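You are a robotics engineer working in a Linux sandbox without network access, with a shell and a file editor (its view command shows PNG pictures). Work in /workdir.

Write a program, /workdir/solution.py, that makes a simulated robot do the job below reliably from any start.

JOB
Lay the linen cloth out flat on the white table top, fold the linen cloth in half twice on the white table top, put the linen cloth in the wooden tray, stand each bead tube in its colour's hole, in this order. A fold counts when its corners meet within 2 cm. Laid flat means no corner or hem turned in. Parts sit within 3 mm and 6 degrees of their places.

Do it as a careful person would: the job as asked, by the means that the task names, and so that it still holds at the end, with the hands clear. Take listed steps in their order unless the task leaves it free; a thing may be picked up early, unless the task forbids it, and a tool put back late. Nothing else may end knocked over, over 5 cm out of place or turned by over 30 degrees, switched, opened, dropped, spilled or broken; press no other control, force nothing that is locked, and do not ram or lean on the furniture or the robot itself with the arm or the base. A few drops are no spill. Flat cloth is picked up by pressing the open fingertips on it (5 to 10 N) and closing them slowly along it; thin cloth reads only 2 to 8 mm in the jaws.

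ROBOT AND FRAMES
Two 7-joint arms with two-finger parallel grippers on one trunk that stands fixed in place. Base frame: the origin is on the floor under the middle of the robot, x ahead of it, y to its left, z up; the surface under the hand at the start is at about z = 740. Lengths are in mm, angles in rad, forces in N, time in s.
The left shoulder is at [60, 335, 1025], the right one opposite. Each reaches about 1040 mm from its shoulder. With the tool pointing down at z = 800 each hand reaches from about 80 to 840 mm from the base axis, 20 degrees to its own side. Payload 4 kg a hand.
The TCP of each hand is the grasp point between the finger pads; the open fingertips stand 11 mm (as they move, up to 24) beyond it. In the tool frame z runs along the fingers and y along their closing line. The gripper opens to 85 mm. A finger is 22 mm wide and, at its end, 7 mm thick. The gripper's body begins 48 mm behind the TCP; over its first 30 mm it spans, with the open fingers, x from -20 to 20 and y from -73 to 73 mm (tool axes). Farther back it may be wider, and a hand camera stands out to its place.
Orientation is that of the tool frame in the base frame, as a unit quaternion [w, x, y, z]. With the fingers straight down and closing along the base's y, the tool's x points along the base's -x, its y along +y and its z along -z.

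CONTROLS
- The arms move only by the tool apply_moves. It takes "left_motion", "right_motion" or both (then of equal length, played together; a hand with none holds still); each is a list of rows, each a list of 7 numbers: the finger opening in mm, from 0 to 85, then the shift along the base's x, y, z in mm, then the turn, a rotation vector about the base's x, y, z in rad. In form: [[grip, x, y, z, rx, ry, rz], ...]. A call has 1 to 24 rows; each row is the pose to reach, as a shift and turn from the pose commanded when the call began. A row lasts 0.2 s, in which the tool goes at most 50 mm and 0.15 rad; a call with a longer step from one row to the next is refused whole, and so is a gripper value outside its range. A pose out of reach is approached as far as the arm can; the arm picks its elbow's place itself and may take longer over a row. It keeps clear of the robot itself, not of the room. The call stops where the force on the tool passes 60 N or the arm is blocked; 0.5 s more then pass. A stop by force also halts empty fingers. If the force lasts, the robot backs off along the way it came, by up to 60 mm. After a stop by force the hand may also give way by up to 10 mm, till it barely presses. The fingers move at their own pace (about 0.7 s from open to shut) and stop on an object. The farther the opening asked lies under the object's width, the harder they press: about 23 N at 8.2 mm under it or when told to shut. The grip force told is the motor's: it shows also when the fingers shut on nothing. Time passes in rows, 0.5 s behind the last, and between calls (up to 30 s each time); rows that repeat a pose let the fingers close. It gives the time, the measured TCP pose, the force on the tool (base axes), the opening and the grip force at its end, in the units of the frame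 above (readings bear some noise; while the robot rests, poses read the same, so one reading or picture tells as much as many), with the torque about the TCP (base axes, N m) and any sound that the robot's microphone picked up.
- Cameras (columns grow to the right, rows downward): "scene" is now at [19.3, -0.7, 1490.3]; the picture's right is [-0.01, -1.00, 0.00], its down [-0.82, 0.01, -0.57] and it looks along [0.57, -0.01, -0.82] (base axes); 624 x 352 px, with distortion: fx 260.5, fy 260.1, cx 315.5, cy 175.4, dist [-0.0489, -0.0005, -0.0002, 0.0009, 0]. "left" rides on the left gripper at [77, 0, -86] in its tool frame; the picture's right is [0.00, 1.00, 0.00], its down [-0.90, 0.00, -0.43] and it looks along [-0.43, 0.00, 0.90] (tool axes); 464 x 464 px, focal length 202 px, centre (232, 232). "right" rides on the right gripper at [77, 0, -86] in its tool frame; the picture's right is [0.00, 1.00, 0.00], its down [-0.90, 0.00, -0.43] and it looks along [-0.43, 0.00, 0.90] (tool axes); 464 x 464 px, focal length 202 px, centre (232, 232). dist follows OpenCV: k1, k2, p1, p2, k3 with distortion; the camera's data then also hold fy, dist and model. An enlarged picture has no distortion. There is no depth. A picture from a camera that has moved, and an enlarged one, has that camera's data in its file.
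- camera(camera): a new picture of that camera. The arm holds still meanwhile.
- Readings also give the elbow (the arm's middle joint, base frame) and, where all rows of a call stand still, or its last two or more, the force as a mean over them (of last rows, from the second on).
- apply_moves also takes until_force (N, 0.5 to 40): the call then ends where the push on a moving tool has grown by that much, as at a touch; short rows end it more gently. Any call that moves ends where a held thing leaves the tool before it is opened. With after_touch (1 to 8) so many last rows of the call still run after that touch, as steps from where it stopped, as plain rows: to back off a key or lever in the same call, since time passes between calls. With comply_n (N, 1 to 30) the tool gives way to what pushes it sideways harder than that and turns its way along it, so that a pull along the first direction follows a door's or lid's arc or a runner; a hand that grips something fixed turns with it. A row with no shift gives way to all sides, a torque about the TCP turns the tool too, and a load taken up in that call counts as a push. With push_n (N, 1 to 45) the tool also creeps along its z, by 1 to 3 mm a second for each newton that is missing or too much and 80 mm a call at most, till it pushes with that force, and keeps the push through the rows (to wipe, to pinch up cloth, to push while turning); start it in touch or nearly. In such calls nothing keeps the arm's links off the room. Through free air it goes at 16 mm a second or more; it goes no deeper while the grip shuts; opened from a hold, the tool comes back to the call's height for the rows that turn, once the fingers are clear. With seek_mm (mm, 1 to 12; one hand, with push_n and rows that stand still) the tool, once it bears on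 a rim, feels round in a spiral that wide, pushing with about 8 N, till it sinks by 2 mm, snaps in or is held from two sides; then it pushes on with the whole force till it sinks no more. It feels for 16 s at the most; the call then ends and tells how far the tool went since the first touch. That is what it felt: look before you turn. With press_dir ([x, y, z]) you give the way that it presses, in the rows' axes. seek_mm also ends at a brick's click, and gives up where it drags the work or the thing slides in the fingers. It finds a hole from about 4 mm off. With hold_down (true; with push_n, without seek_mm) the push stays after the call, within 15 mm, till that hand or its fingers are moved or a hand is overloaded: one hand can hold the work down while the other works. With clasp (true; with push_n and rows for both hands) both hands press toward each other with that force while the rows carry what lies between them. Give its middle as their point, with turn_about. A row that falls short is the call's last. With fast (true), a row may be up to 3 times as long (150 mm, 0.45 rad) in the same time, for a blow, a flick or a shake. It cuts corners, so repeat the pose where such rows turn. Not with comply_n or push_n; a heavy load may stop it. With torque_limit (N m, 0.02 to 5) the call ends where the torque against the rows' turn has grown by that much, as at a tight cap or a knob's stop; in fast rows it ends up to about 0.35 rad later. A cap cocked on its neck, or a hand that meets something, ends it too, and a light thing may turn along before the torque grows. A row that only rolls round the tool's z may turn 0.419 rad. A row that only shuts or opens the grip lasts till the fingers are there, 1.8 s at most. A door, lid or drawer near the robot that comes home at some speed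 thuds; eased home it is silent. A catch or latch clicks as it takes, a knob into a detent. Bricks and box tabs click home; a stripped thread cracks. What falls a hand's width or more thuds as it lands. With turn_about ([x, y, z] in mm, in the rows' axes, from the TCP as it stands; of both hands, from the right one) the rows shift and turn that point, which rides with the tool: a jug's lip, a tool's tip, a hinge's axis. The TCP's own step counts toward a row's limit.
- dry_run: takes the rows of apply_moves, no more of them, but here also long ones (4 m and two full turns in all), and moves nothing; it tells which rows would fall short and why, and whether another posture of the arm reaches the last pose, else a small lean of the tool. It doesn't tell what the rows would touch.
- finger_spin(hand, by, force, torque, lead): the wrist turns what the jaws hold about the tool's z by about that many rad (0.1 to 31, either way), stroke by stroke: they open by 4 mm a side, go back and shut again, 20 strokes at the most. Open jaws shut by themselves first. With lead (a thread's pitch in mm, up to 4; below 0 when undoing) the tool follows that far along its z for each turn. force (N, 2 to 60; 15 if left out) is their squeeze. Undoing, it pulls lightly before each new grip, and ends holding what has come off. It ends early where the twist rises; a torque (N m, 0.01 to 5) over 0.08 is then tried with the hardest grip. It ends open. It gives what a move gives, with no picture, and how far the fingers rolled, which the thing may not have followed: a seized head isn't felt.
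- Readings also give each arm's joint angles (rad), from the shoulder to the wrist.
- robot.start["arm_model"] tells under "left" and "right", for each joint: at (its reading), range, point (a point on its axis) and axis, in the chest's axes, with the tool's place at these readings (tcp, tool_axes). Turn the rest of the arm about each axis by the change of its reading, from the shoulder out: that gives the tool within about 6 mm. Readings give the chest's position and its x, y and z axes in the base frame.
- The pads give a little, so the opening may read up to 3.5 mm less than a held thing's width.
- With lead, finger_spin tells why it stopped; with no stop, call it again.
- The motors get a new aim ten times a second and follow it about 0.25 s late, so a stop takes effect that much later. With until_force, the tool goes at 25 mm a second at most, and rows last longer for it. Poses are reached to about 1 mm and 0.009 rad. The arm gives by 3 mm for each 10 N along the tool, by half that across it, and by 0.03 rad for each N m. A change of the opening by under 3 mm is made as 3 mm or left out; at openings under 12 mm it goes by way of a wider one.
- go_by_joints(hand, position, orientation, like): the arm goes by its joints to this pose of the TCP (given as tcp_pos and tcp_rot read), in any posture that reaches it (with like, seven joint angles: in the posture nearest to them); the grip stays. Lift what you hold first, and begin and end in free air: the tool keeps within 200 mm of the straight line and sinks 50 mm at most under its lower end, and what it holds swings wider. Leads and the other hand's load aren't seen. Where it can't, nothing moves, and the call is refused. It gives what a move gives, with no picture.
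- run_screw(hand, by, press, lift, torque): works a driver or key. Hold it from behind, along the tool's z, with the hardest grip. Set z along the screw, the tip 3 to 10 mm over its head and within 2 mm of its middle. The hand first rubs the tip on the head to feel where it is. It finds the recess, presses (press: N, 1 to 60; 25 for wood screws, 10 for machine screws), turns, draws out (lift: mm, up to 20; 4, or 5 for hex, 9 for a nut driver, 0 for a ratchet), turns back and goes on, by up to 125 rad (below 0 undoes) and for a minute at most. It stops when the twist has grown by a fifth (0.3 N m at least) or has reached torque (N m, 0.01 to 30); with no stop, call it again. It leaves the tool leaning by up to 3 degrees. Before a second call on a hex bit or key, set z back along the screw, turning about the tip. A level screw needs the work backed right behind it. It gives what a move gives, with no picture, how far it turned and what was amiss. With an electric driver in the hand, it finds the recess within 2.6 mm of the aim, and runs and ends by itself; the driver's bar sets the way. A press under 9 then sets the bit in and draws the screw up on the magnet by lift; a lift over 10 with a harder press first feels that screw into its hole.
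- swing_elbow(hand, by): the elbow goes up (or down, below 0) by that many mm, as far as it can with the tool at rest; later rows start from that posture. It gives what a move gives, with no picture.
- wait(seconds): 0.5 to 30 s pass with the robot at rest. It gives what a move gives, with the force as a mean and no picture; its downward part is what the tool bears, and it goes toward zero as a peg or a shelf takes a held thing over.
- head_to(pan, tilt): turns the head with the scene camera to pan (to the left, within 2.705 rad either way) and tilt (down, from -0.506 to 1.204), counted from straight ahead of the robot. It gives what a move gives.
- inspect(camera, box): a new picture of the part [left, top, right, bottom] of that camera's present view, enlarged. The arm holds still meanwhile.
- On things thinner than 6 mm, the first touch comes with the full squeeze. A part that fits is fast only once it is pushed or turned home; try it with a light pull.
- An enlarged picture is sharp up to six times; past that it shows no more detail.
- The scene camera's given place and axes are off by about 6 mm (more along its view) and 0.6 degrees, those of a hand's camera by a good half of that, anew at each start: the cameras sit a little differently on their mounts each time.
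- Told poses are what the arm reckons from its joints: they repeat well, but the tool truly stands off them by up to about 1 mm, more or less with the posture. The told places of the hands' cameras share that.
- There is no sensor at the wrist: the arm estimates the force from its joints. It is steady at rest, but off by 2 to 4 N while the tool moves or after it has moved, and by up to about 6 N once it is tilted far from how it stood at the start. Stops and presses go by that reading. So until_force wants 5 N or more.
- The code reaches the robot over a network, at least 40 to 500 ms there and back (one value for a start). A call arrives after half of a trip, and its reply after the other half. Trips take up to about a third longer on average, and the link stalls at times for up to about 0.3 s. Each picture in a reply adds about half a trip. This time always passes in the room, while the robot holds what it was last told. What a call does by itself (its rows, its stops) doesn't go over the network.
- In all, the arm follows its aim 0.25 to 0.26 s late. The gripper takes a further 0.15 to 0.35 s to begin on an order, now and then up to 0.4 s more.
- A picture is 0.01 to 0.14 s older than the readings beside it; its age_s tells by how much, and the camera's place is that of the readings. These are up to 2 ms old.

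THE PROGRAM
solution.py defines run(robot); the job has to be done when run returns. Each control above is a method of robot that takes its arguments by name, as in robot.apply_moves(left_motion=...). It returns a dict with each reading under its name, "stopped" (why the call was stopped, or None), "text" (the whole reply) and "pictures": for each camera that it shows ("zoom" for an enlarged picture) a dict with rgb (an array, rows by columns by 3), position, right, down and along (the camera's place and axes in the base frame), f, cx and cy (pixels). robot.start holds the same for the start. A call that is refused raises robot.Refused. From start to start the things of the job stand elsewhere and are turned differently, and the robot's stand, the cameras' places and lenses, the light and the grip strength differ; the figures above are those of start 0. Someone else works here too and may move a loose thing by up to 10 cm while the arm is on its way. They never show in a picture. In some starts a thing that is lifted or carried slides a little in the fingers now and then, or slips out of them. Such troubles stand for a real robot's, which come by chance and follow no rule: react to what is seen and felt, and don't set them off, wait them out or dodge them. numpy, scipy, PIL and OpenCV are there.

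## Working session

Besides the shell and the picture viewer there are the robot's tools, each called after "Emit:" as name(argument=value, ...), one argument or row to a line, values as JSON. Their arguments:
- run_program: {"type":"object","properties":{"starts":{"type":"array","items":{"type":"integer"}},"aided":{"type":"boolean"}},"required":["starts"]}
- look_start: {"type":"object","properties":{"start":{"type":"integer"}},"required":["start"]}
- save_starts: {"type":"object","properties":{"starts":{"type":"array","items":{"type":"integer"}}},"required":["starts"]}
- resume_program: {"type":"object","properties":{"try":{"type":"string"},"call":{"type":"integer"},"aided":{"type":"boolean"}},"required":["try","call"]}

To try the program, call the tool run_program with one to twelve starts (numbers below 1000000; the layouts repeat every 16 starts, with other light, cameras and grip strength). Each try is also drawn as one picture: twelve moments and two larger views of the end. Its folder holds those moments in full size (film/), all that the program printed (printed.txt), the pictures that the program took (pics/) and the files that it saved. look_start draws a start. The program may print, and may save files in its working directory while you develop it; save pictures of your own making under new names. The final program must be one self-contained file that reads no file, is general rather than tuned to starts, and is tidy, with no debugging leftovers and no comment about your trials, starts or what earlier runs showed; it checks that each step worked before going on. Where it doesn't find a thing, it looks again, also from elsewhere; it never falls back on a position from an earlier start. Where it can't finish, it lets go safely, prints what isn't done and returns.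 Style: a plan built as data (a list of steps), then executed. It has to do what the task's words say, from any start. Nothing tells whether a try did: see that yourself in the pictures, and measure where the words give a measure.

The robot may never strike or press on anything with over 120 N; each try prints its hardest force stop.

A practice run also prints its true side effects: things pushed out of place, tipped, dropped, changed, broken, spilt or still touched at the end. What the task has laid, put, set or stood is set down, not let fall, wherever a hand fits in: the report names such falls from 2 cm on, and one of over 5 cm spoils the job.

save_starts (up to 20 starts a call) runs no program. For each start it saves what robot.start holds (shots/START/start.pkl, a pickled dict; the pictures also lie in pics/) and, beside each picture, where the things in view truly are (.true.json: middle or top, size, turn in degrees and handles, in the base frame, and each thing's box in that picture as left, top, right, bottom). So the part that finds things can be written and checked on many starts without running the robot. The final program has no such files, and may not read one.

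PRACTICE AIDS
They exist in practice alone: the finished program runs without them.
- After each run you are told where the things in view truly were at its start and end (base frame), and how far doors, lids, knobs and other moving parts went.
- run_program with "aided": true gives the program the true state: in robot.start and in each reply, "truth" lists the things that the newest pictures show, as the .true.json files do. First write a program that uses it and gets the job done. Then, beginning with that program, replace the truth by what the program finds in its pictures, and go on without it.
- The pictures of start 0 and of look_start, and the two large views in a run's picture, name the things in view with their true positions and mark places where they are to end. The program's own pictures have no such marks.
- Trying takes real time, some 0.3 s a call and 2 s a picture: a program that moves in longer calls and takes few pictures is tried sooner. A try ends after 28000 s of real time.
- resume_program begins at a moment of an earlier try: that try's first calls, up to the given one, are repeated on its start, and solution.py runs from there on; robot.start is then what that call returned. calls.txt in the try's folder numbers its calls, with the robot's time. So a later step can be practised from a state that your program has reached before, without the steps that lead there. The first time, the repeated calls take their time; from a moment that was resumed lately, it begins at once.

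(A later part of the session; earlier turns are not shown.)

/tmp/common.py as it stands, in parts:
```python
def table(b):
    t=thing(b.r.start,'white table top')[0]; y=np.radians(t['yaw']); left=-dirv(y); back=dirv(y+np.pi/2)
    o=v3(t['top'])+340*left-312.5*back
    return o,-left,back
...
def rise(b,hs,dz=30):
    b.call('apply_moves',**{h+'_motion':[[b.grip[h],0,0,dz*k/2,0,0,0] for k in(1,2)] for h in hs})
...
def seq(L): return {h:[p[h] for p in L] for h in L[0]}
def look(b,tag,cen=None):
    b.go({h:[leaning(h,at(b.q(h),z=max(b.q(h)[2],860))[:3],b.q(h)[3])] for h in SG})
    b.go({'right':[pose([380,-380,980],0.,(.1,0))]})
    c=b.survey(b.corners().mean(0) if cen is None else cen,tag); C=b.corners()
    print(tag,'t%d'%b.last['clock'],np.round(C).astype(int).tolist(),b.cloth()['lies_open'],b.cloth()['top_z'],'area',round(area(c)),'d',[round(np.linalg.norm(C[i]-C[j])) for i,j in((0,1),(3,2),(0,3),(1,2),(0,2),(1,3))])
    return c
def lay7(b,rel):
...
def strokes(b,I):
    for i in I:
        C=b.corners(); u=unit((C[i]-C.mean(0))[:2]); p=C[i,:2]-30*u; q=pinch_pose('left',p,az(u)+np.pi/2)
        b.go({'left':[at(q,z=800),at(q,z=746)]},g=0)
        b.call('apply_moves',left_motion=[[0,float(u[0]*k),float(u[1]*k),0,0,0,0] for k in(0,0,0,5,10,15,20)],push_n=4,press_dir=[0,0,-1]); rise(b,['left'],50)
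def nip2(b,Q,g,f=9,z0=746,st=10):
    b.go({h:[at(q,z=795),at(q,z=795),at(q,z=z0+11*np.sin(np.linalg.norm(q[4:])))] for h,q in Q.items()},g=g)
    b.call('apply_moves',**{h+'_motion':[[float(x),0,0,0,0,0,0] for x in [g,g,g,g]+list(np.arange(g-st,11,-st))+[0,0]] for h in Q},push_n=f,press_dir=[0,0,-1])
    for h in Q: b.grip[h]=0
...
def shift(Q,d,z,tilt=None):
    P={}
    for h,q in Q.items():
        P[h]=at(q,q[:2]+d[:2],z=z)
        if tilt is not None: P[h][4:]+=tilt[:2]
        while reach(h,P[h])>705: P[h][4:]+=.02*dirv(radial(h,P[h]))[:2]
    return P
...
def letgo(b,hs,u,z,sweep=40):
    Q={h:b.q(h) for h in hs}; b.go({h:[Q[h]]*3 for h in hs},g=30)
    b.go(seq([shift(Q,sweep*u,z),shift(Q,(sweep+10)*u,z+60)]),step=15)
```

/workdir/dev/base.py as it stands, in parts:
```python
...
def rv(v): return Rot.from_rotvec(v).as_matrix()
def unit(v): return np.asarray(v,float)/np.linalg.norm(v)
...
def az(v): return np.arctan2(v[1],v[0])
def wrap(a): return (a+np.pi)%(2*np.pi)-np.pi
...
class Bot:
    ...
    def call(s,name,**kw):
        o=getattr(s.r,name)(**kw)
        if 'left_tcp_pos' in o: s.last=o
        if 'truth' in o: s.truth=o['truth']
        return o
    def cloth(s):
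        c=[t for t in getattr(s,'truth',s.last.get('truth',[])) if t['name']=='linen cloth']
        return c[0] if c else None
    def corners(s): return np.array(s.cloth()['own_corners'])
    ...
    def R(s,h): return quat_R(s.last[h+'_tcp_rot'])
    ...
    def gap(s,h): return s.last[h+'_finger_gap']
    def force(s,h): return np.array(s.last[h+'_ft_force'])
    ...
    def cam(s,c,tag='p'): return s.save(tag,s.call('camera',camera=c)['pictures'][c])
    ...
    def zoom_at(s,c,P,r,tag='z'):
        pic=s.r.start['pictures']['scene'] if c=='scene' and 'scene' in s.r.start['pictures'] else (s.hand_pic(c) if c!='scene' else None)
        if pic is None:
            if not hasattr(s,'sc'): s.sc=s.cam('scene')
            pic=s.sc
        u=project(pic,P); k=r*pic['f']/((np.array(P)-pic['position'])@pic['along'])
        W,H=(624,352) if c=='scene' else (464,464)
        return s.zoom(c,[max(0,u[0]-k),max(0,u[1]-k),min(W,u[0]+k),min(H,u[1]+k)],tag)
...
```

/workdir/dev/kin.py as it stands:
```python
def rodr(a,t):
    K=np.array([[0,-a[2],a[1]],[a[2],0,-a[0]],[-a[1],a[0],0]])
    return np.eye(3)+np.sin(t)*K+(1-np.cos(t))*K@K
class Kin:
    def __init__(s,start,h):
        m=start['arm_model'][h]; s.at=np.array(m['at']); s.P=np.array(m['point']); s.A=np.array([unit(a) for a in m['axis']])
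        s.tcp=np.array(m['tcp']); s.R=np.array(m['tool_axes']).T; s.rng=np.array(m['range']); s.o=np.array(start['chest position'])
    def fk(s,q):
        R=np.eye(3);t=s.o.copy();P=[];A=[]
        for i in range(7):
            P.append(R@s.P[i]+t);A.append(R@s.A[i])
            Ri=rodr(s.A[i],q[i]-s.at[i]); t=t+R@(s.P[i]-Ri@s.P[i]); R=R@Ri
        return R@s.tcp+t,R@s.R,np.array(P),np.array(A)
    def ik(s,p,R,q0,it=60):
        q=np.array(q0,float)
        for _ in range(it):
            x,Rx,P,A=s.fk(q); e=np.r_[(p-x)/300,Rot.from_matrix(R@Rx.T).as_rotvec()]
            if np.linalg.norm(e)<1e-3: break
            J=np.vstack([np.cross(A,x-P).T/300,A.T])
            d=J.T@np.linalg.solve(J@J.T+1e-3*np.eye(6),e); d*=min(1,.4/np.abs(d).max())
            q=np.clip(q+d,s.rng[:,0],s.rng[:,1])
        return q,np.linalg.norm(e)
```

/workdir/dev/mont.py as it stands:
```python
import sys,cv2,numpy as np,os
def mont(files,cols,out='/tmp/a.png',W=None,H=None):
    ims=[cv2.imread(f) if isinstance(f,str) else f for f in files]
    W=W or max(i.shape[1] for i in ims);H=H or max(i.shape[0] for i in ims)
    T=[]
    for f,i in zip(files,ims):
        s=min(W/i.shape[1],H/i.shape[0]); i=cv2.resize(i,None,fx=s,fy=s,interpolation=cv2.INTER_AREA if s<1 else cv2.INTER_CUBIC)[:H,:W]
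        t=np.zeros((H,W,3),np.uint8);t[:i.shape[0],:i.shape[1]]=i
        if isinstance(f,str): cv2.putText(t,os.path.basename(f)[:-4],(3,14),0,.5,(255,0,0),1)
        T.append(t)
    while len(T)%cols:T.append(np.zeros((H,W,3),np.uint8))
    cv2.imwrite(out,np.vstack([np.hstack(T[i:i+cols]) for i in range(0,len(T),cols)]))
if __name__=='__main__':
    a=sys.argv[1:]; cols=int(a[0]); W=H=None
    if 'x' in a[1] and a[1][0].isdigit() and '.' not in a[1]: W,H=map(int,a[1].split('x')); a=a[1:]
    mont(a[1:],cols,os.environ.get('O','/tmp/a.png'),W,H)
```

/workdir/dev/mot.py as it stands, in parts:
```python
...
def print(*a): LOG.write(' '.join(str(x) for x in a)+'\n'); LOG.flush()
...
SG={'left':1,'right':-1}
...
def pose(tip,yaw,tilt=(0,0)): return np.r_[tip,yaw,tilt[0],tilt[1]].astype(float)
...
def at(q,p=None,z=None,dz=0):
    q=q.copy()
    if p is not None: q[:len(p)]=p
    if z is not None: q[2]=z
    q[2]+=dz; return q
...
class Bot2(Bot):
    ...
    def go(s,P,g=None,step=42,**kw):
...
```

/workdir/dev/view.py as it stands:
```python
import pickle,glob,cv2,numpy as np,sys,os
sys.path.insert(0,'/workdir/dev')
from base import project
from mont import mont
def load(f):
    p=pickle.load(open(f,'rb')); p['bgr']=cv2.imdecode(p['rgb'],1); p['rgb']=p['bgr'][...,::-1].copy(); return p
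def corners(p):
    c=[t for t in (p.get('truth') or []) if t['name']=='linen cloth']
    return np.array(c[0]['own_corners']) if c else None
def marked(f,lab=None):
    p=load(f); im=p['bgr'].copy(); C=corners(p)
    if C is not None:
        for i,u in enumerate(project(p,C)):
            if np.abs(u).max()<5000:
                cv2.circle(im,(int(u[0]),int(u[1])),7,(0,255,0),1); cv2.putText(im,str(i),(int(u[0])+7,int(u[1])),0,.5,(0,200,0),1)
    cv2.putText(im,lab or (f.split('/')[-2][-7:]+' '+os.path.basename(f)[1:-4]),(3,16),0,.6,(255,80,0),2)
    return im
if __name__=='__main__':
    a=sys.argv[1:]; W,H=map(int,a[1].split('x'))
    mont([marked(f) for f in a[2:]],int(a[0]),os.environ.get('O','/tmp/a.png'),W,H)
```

View /tmp/a.png

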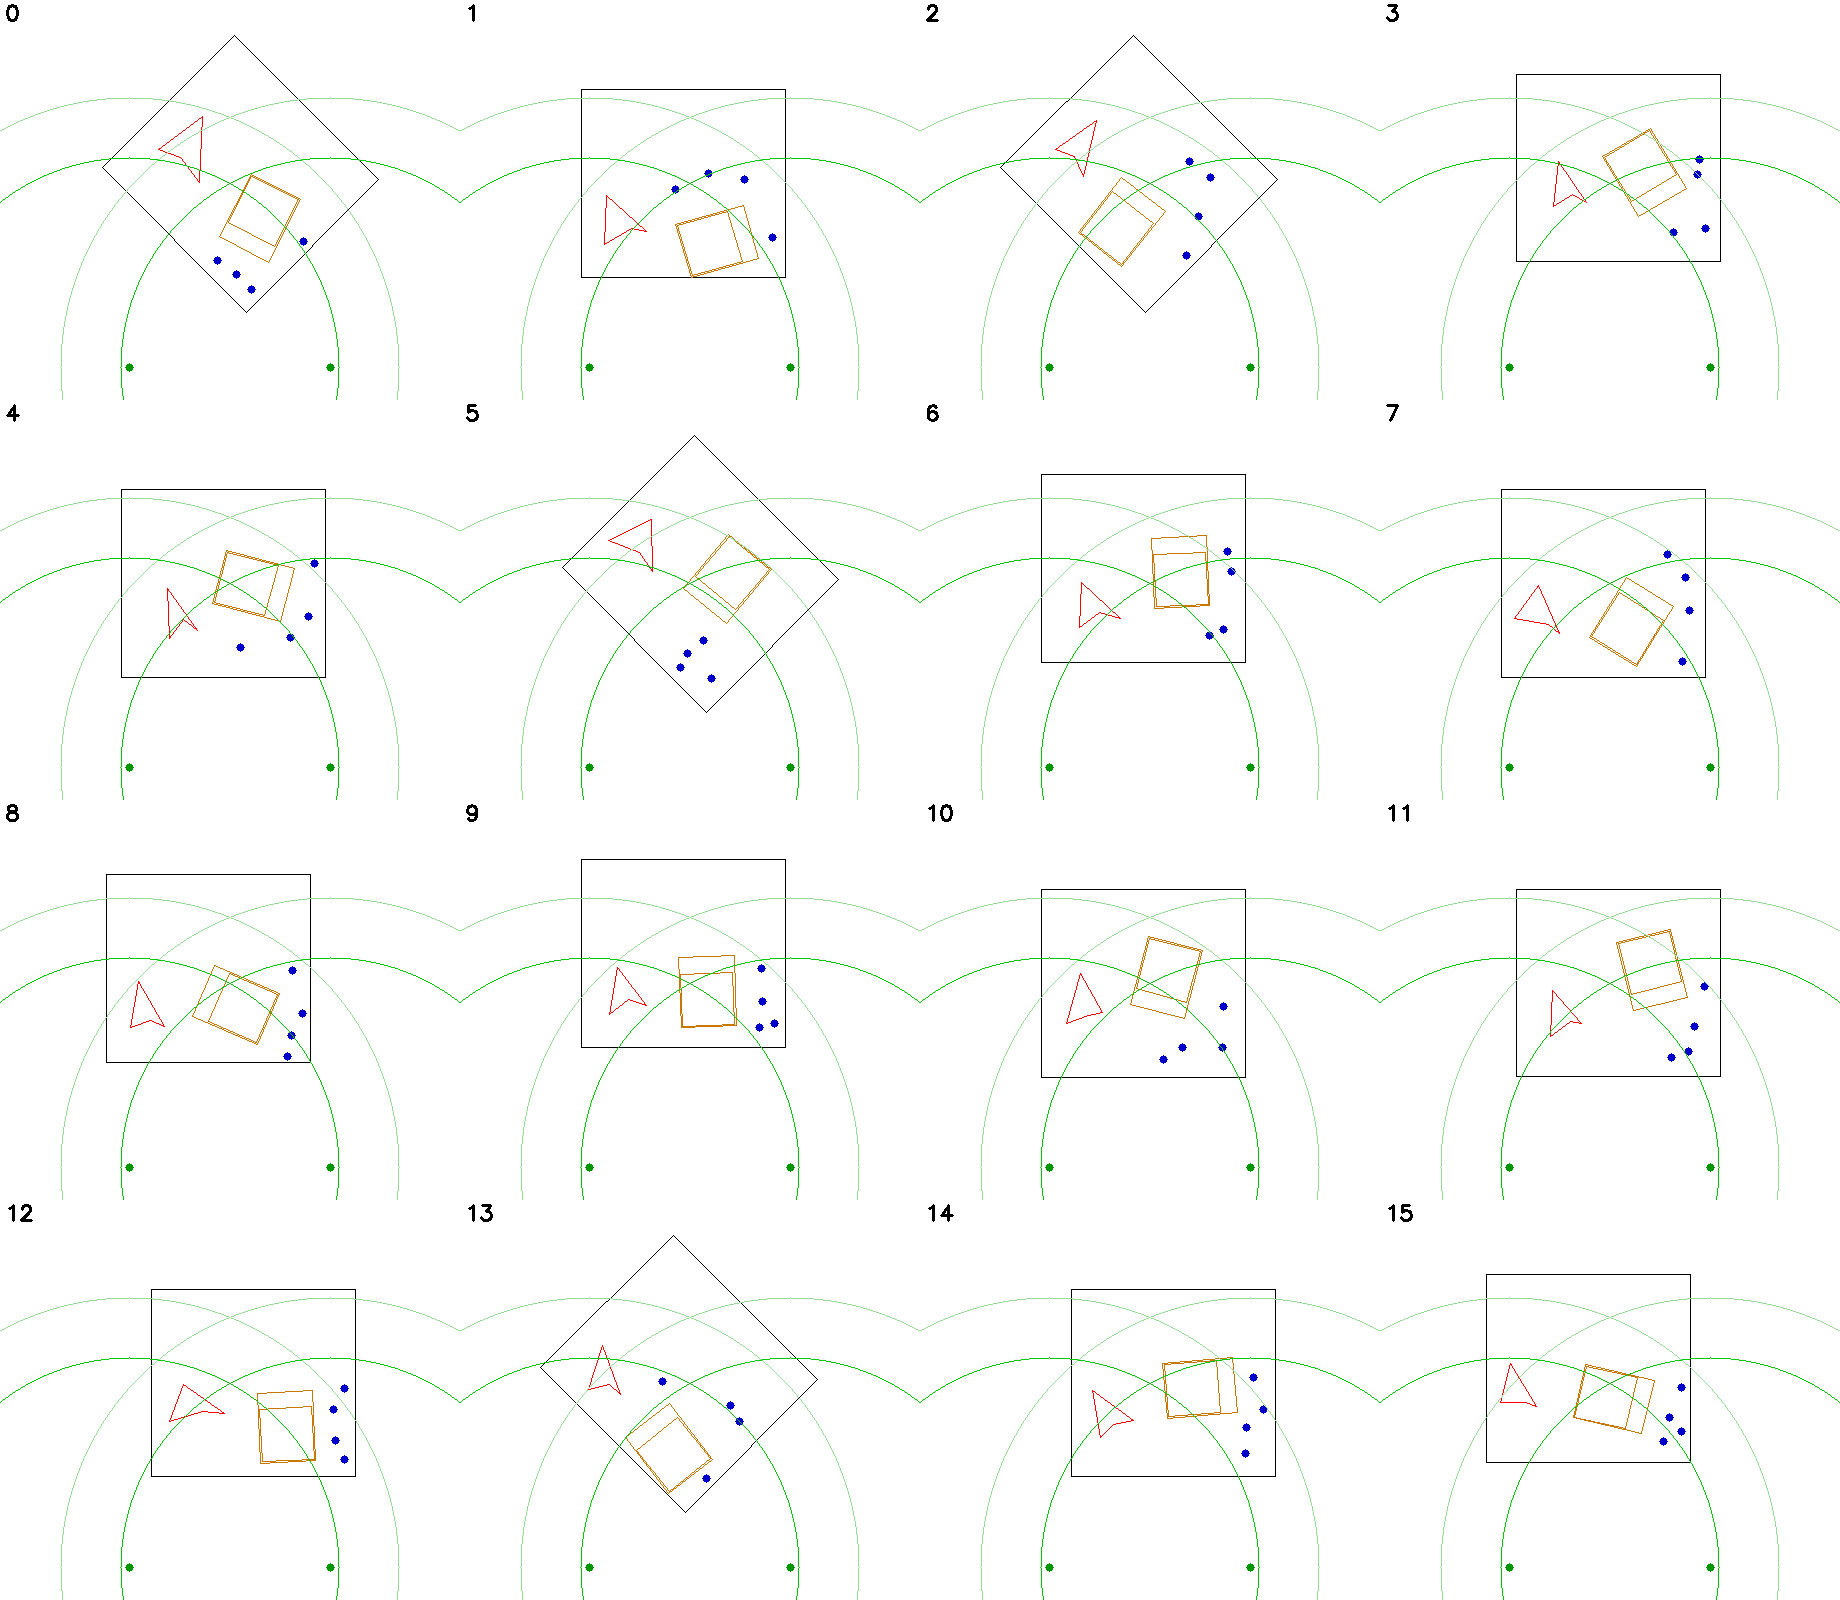

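View /tmp/b.png

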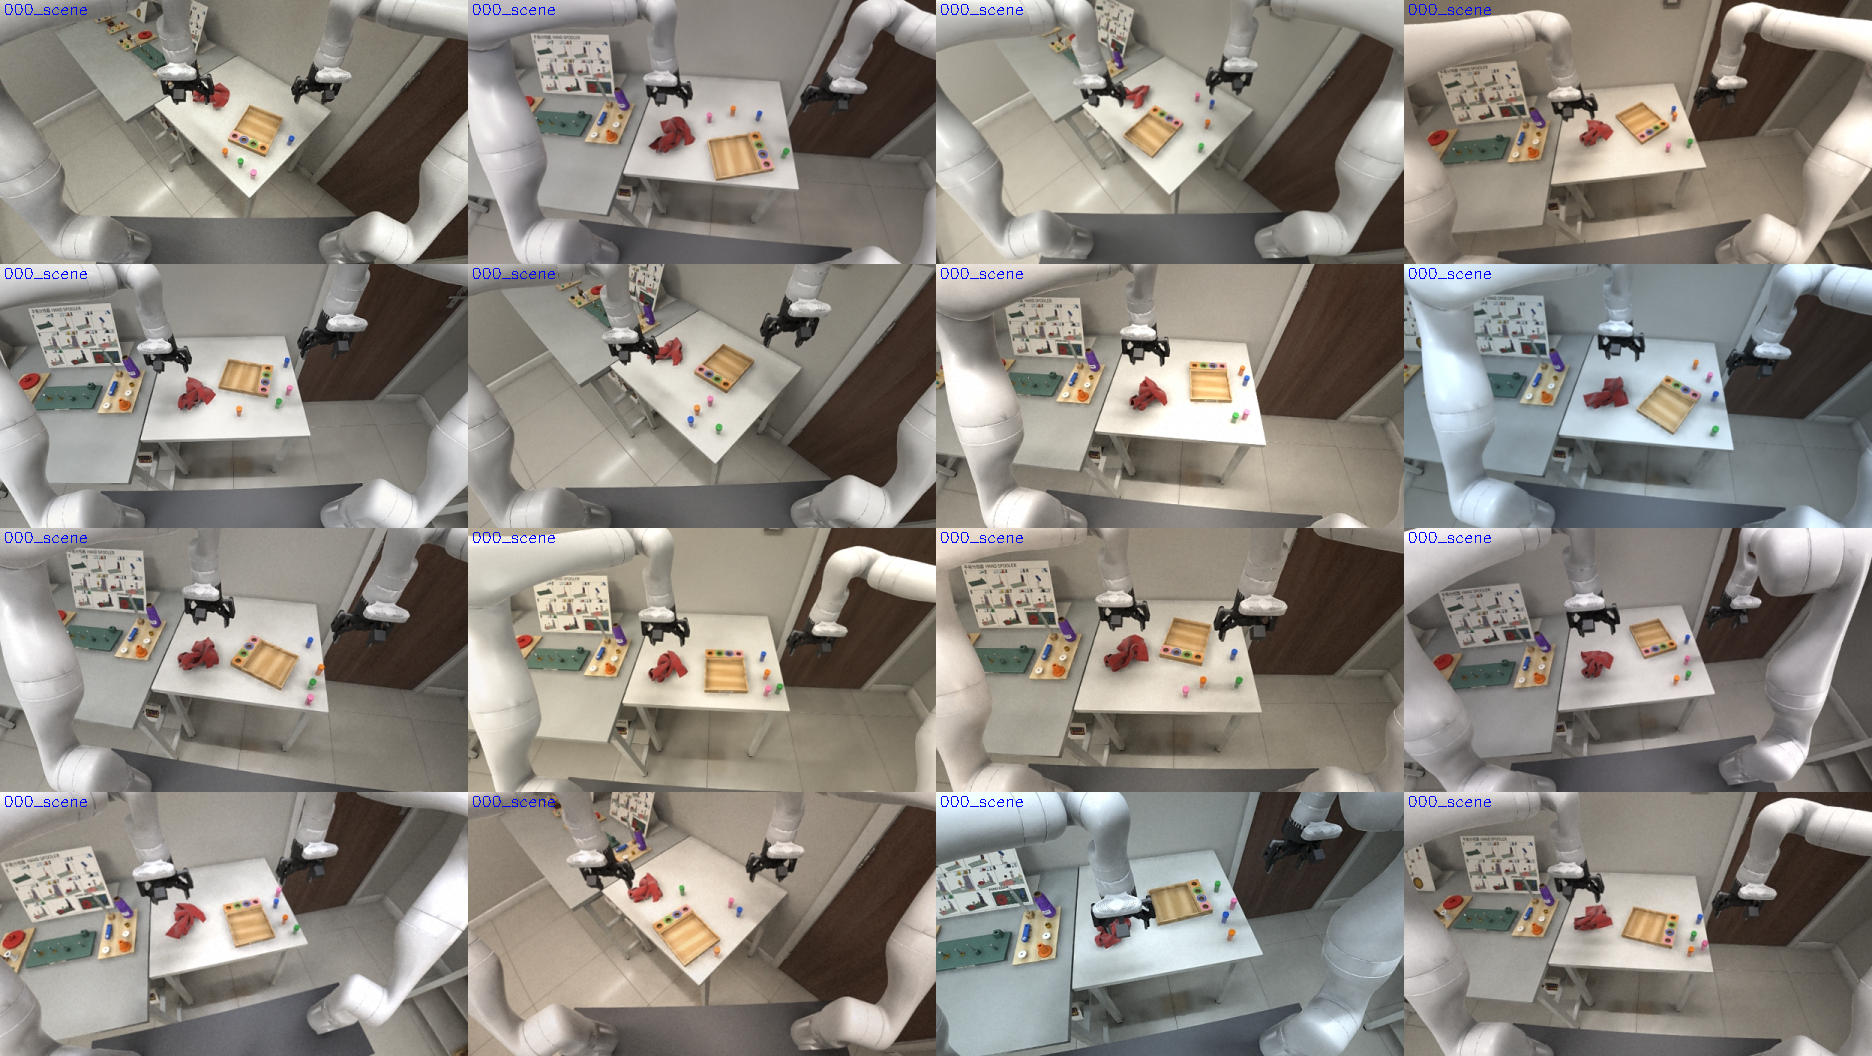

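```bash
cd /workdir && for s in 103 119 135 23 39 7 71; do echo == $s; grep -E "^(flat|fold1|fold2|tent2|[0-9])" runs/013_start$s/log.txt | cut -c1-210; done; python3 dev/view.py 7 270x270 $(for t in flat fold1 tent2 fold2; do for s in 103 119 135 23 39 7 71; do ls runs/013_start$s/d*_$t.pkl; done; done)
```

```text
== 103
72.0 10.0 85.0 34 72.0
flat t82 [[689, 360, 744], [416, 338, 745], [425, 70, 741], [695, 89, 741]] 0.96 749.0 area 73477 d [274, 271, 271, 268, 392, 374]
fold1 t122 [[402, 355, 741], [402, 341, 747], [409, 68, 741], [408, 79, 741]] 0.47 766.0 area 34961 d [15, 11, 276, 273, 287, 262]
tent2 2.4 2.4 [-109.  -91.   89.   99.]
fold2 t154 [[393, 146, 741], [409, 145, 748], [417, 137, 745], [401, 148, 741]] 0.26 769.0 area 19982 d [17, 20, 8, 12, 26, 11]
== 119
72.0 10.0 85.0 34 58.0
flat t84 [[698, 354, 745], [431, 351, 744], [418, 79, 741], [691, 81, 741]] 0.97 748.0 area 70286 d [267, 273, 273, 272, 392, 375]
fold1 t126 [[411, 353, 741], [408, 344, 745], [399, 71, 741], [409, 77, 741]] 0.48 763.0 area 34570 d [10, 12, 276, 273, 282, 267]
tent2 2.5 2.5 [-85. -76.  92.  92.]
fold2 t158 [[422, 149, 741], [438, 150, 745], [420, 159, 743], [418, 180, 741]] 0.26 777.0 area 19154 d [17, 21, 31, 20, 10, 36]
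== 135
58.0 15.0 85.0 34 58.0
flat t87 [[701, 354, 741], [430, 331, 745], [440, 63, 741], [688, 82, 741]] 0.94 752.0 area 71063 d [272, 249, 272, 268, 391, 359]
fold1 t125 [[417, 365, 744], [404, 336, 746], [425, 67, 741], [397, 93, 741]] 0.49 766.0 area 37292 d [32, 38, 273, 270, 298, 243]
tent2 7.2 6.8 [-99. -68.  98.  80.]
fold2 t157 [[399, 152, 745], [441, 126, 743], [410, 151, 741], [400, 152, 743]] 0.28 765.0 area 20816 d [49, 10, 2, 40, 12, 49]
== 23
58.0 15.0 72.0 34 58.0
flat t85 [[709, 350, 741], [445, 345, 745], [432, 75, 741], [707, 77, 741]] 0.95 749.0 area 75465 d [264, 275, 273, 270, 390, 375]
fold1 t127 [[409, 356, 744], [408, 344, 746], [401, 72, 741], [402, 80, 741]] 0.47 765.0 area 35846 d [12, 8, 276, 272, 284, 264]
tent2 2.4 2.4 [-105.  -92.   65.   66.]
fold2 t160 [[411, 161, 745], [433, 157, 747], [434, 139, 745], [428, 158, 741]] 0.25 782.0 area 20571 d [22, 20, 18, 18, 32, 8]
== 39
72.0 15.0 85.0 34 72.0
flat t92 [[690, 365, 748], [422, 337, 745], [435, 67, 741], [710, 94, 743]] 0.97 749.0 area 72021 d [269, 276, 272, 270, 392, 377]
fold1 t133 [[407, 344, 741], [400, 329, 746], [418, 57, 741], [432, 69, 741]] 0.48 762.0 area 35248 d [17, 18, 276, 273, 287, 262]
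tent2 8.3 2.9 [-92. -77.  82.  83.]
fold2 t167 [[407, 154, 741], [427, 143, 748], [420, 140, 744], [406, 166, 741]] 0.27 765.0 area 19708 d [24, 30, 12, 9, 19, 32]
== 7
72.0 15.0 72.0 34 72.0
flat t90 [[701, 340, 741], [430, 331, 745], [456, 63, 741], [666, 75, 742]] 0.85 769.0 area 64384 d [271, 210, 267, 269, 370, 348]
== 71
72.0 10.0 85.0 34 58.0
flat t84 [[713, 350, 743], [442, 341, 745], [437, 71, 741], [710, 76, 741]] 0.97 749.0 area 73128 d [271, 273, 274, 270, 392, 377]
fold1 t126 [[407, 354, 741], [407, 343, 746], [408, 72, 741], [413, 76, 741]] 0.48 764.0 area 35899 d [12, 6, 278, 271, 282, 267]
tent2 6.3 3.1 [-103.  -87.   73.   71.]
fold2 t159 [[402, 160, 741], [425, 163, 748], [442, 139, 745], [432, 156, 741]] 0.25 777.0 area 18765 d [24, 20, 30, 30, 45, 12]ls: cannot access 'runs/013_start7/d*_fold1.pkl': No such file or directory
ls: cannot access 'runs/013_start7/d*_tent2.pkl': No such file or directory
ls: cannot access 'runs/013_start7/d*_fold2.pkl': No such file or directory
```

View /tmp/a.png

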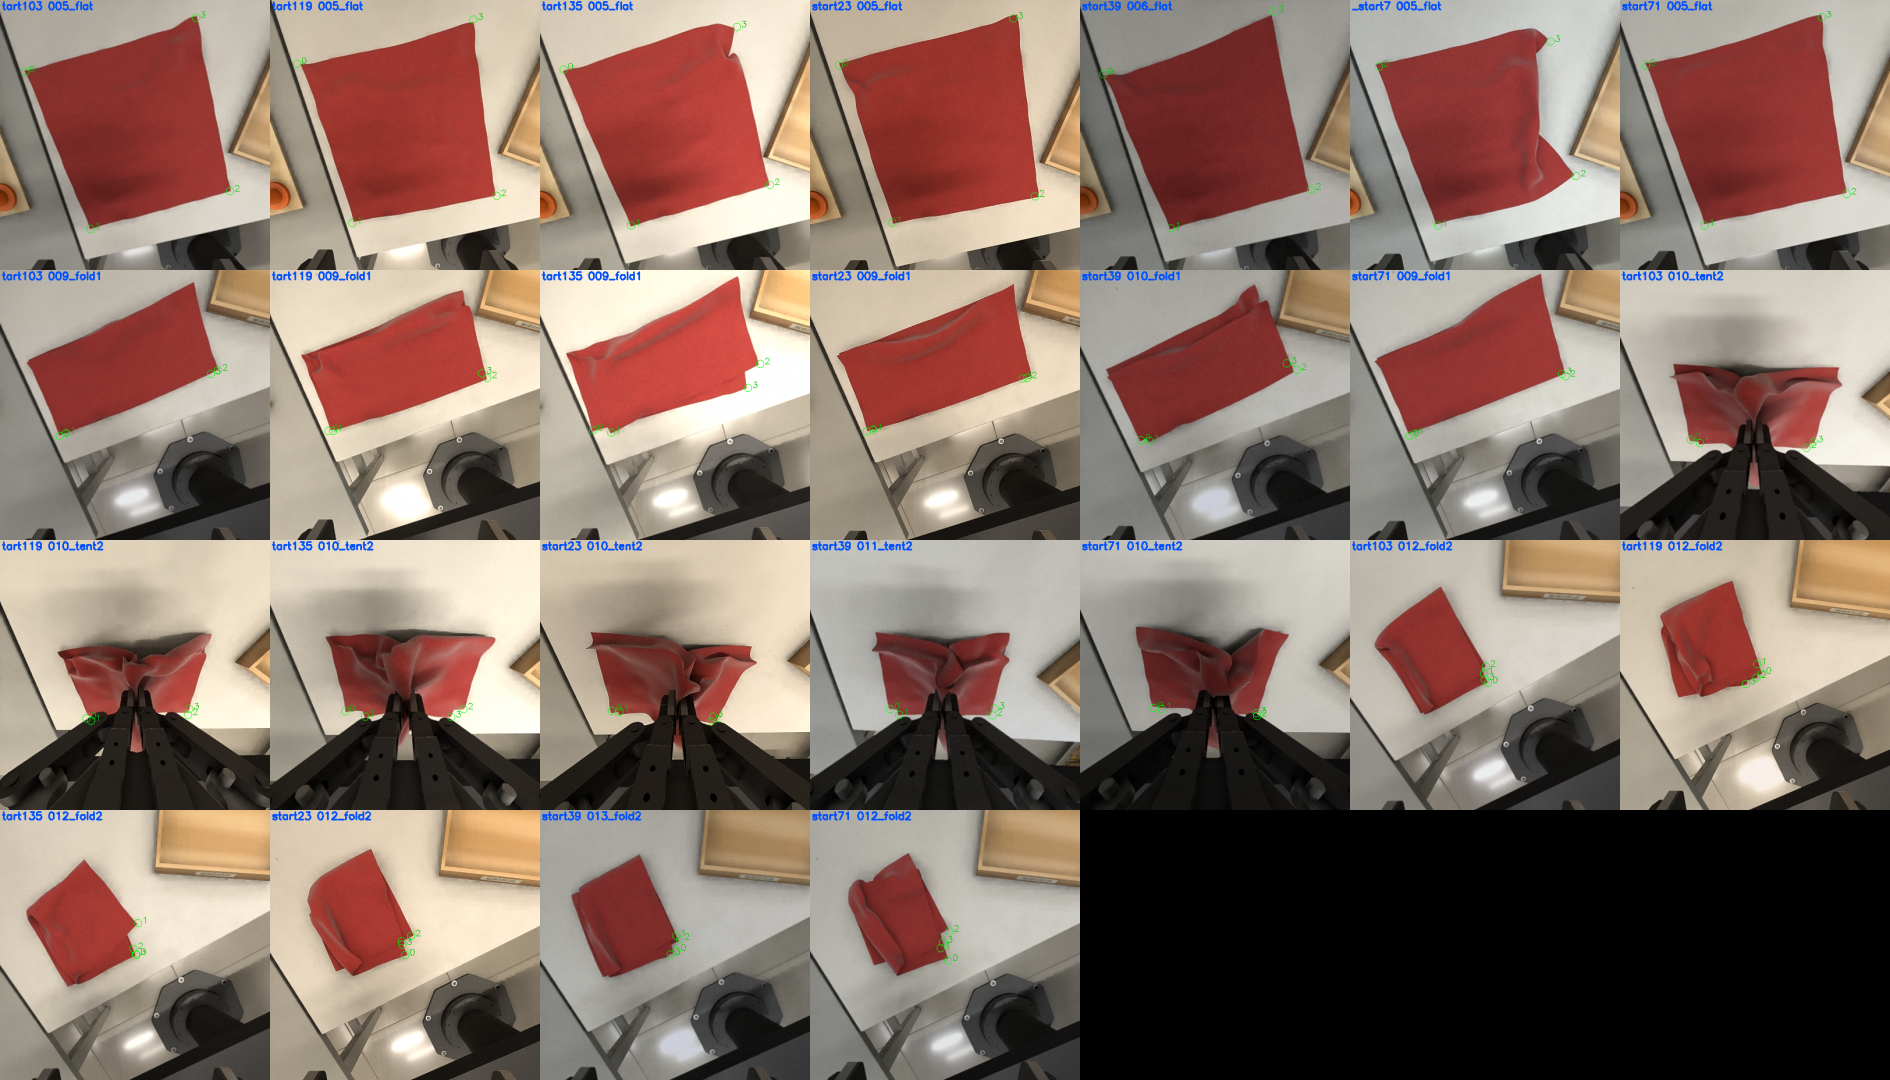

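```bash
cd /workdir && cp /tmp/common.py dev/common.py && cat >> dev/common.py <<'E'
def over_edge(b,Q,o,bk,H,lat):
    m=np.mean([q[:3] for q in Q.values()],0); rt=np.array([bk[1],-bk[0],0]); d=(o+lat*rt)-m; d[2]=0
    b.go(seq([shift({h:b.q(h) for h in Q},0*bk,740+H+25),shift(Q,d-50*bk,740+H+25)]),step=35); b.call('wait',seconds=.5); print('hang',[b.gap(h) for h in Q],np.round(b.corners()[:,2]-740))
    b.go(seq([shift(Q,d+s*bk,740+z) for s,z in((-50,H-45),(10,55),(80,35),(150,16))]),step=22)
def turned(Q,a):
    m=np.mean([q[:2] for q in Q.values()],0); R=rv([0,0,a])[:2,:2]
    return {h:np.r_[m+R@(q[:2]-m),q[2],q[3]+a,R@q[4:]] for h,q in Q.items()}
def modes(C,ax):
    ay=np.array([-ax[1],ax[0],0]); f=lambda v:[int(round(v@ax)),int(round(v@ay))]
    return 'D',f((C[0]+C[2]-C[1]-C[3])/2),'layer',f((C[1]+C[2]-C[0]-C[3])/2),'side',f((C[0]+C[1]-C[2]-C[3])/2),'MAX',round(max(np.linalg.norm(a-c) for a in C for c in C))
E
cat > /tmp/exp.py <<'E'
def run(robot):
    b=Bot2(robot); rng=np.random.default_rng(int(robot.start['pictures']['scene']['rgb'].astype(int).sum())+3)
    g=float(rng.choice([48,58])); f=12.; g2=float(rng.choice([60,72])); var=str(rng.choice(['A','B','B'])); ins=18; print(g,g2,var)
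    lay7(b,'low'); b.go({'right':[pose([380,-380,980],0.,(.1,0))]}); b.cam('left'); strokes(b,(0,3)); look(b,'flat'); o,rt,bk=table(b)
    if b.cloth()['lies_open']<.955: strokes(b,(3,0)); look(b,'flat2')
    C=b.corners(); C[:,2]=740
    if b.cloth()['lies_open']<.9: return
    mid=C.mean(0); w=unit(unit(C[2]-C[0])+unit(C[3]-C[1])); half=((C[2]+C[3]-C[0]-C[1])@w)/4
    Q={'left':pose(mid-(half-ins)*w,az(-w)),'right':pose(mid+(half-ins)*w,az(-w))}; u=np.array([-w[1],w[0],0])
    b.go({h:[at(Q[h],z=880)] for h in SG},g=g); nip2(b,Q,g,f); gs=[b.gap(h) for h in SG]; rise(b,SG)
    Q={h:at(Q[h],Q[h][:2]-SG[h]*4*w[:2]) for h in SG}; b.go({h:[at(Q[h],z=785)] for h in SG},step=15); b.cam('left','tent'); b.cam('scene')
    print('tent',gs,[b.gap(h) for h in SG],np.round((b.corners()-mid)@u),b.force('left'))
    Q=turned(Q,wrap(az(rt)-az(w))); over_edge(b,Q,o,bk,137-g/2,150); letgo(b,SG,bk,752,g/2+10); c=look(b,'fold1'); h='left'
    C=b.corners(); C[:,2]=740; ml,mr=(C[0]+C[1])/2,(C[2]+C[3])/2; w=unit(mr-ml); u=np.array([-w[1],w[0],0]); m=(ml+mr)/2
    q=pose(m+80*u,az(u)); b.go({h:[at(q,z=800),at(q,z=750)]},g=75); b.go({h:[at(q,m+150*u,z=749),at(q,m+150*u,z=800)]},step=15); c=look(b,'iron')
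    C=b.corners(); C[:,2]=740; ml,mr=(C[0]+C[1])/2,(C[2]+C[3])/2; w=unit(mr-ml); u=np.array([-w[1],w[0],0]); m=(ml+mr)/2
    near=c[np.abs((c-m[:2])@w[:2])<30]; d=(near-m[:2])@u[:2]; lo,hi=d.min(),d.max(); print('width',round(lo),round(hi))
    if var=='A': g2+=12; Q={h:pose(m+(lo+hi)/2*u,az(u))}
    else: Q={'left':pose(m+(hi-22)*u,az(u),-.15*u),'right':pose(m+(lo+20)*u,az(u),.5*u)}
    b.go({h:[at(Q[h],z=830)] for h in Q},g=g2); nip2(b,Q,g2,f,749); gs=[b.gap(h) for h in Q]; rise(b,Q); b.go({h:[at(Q[h],z=785)] for h in Q},step=15); b.zoom_at('scene',m+60*u,150,'tent2')
    print('tent2',gs,[b.gap(h) for h in Q],np.round((b.corners()-m)@w))
    H=137-g2/2; a=wrap(az(bk)+np.pi/2-az(u))
    b.go(seq([shift(turned(Q,a*k/6),0*u,740+H+25) for k in range(7)]),step=30); Q=turned(Q,a)
    over_edge(b,Q,o,bk,H,150); letgo(b,Q,bk,757,g2/2+10); c=look(b,'fold2'); print(*modes(b.corners(),bk))
E
cat > dev/mk.sh <<'E'
cat dev/base.py dev/kin.py dev/vis.py dev/mot.py dev/common.py /tmp/exp.py > solution.py && python3 -m py_compile solution.py
E
sh dev/mk.sh
```

```text
(no output)
```

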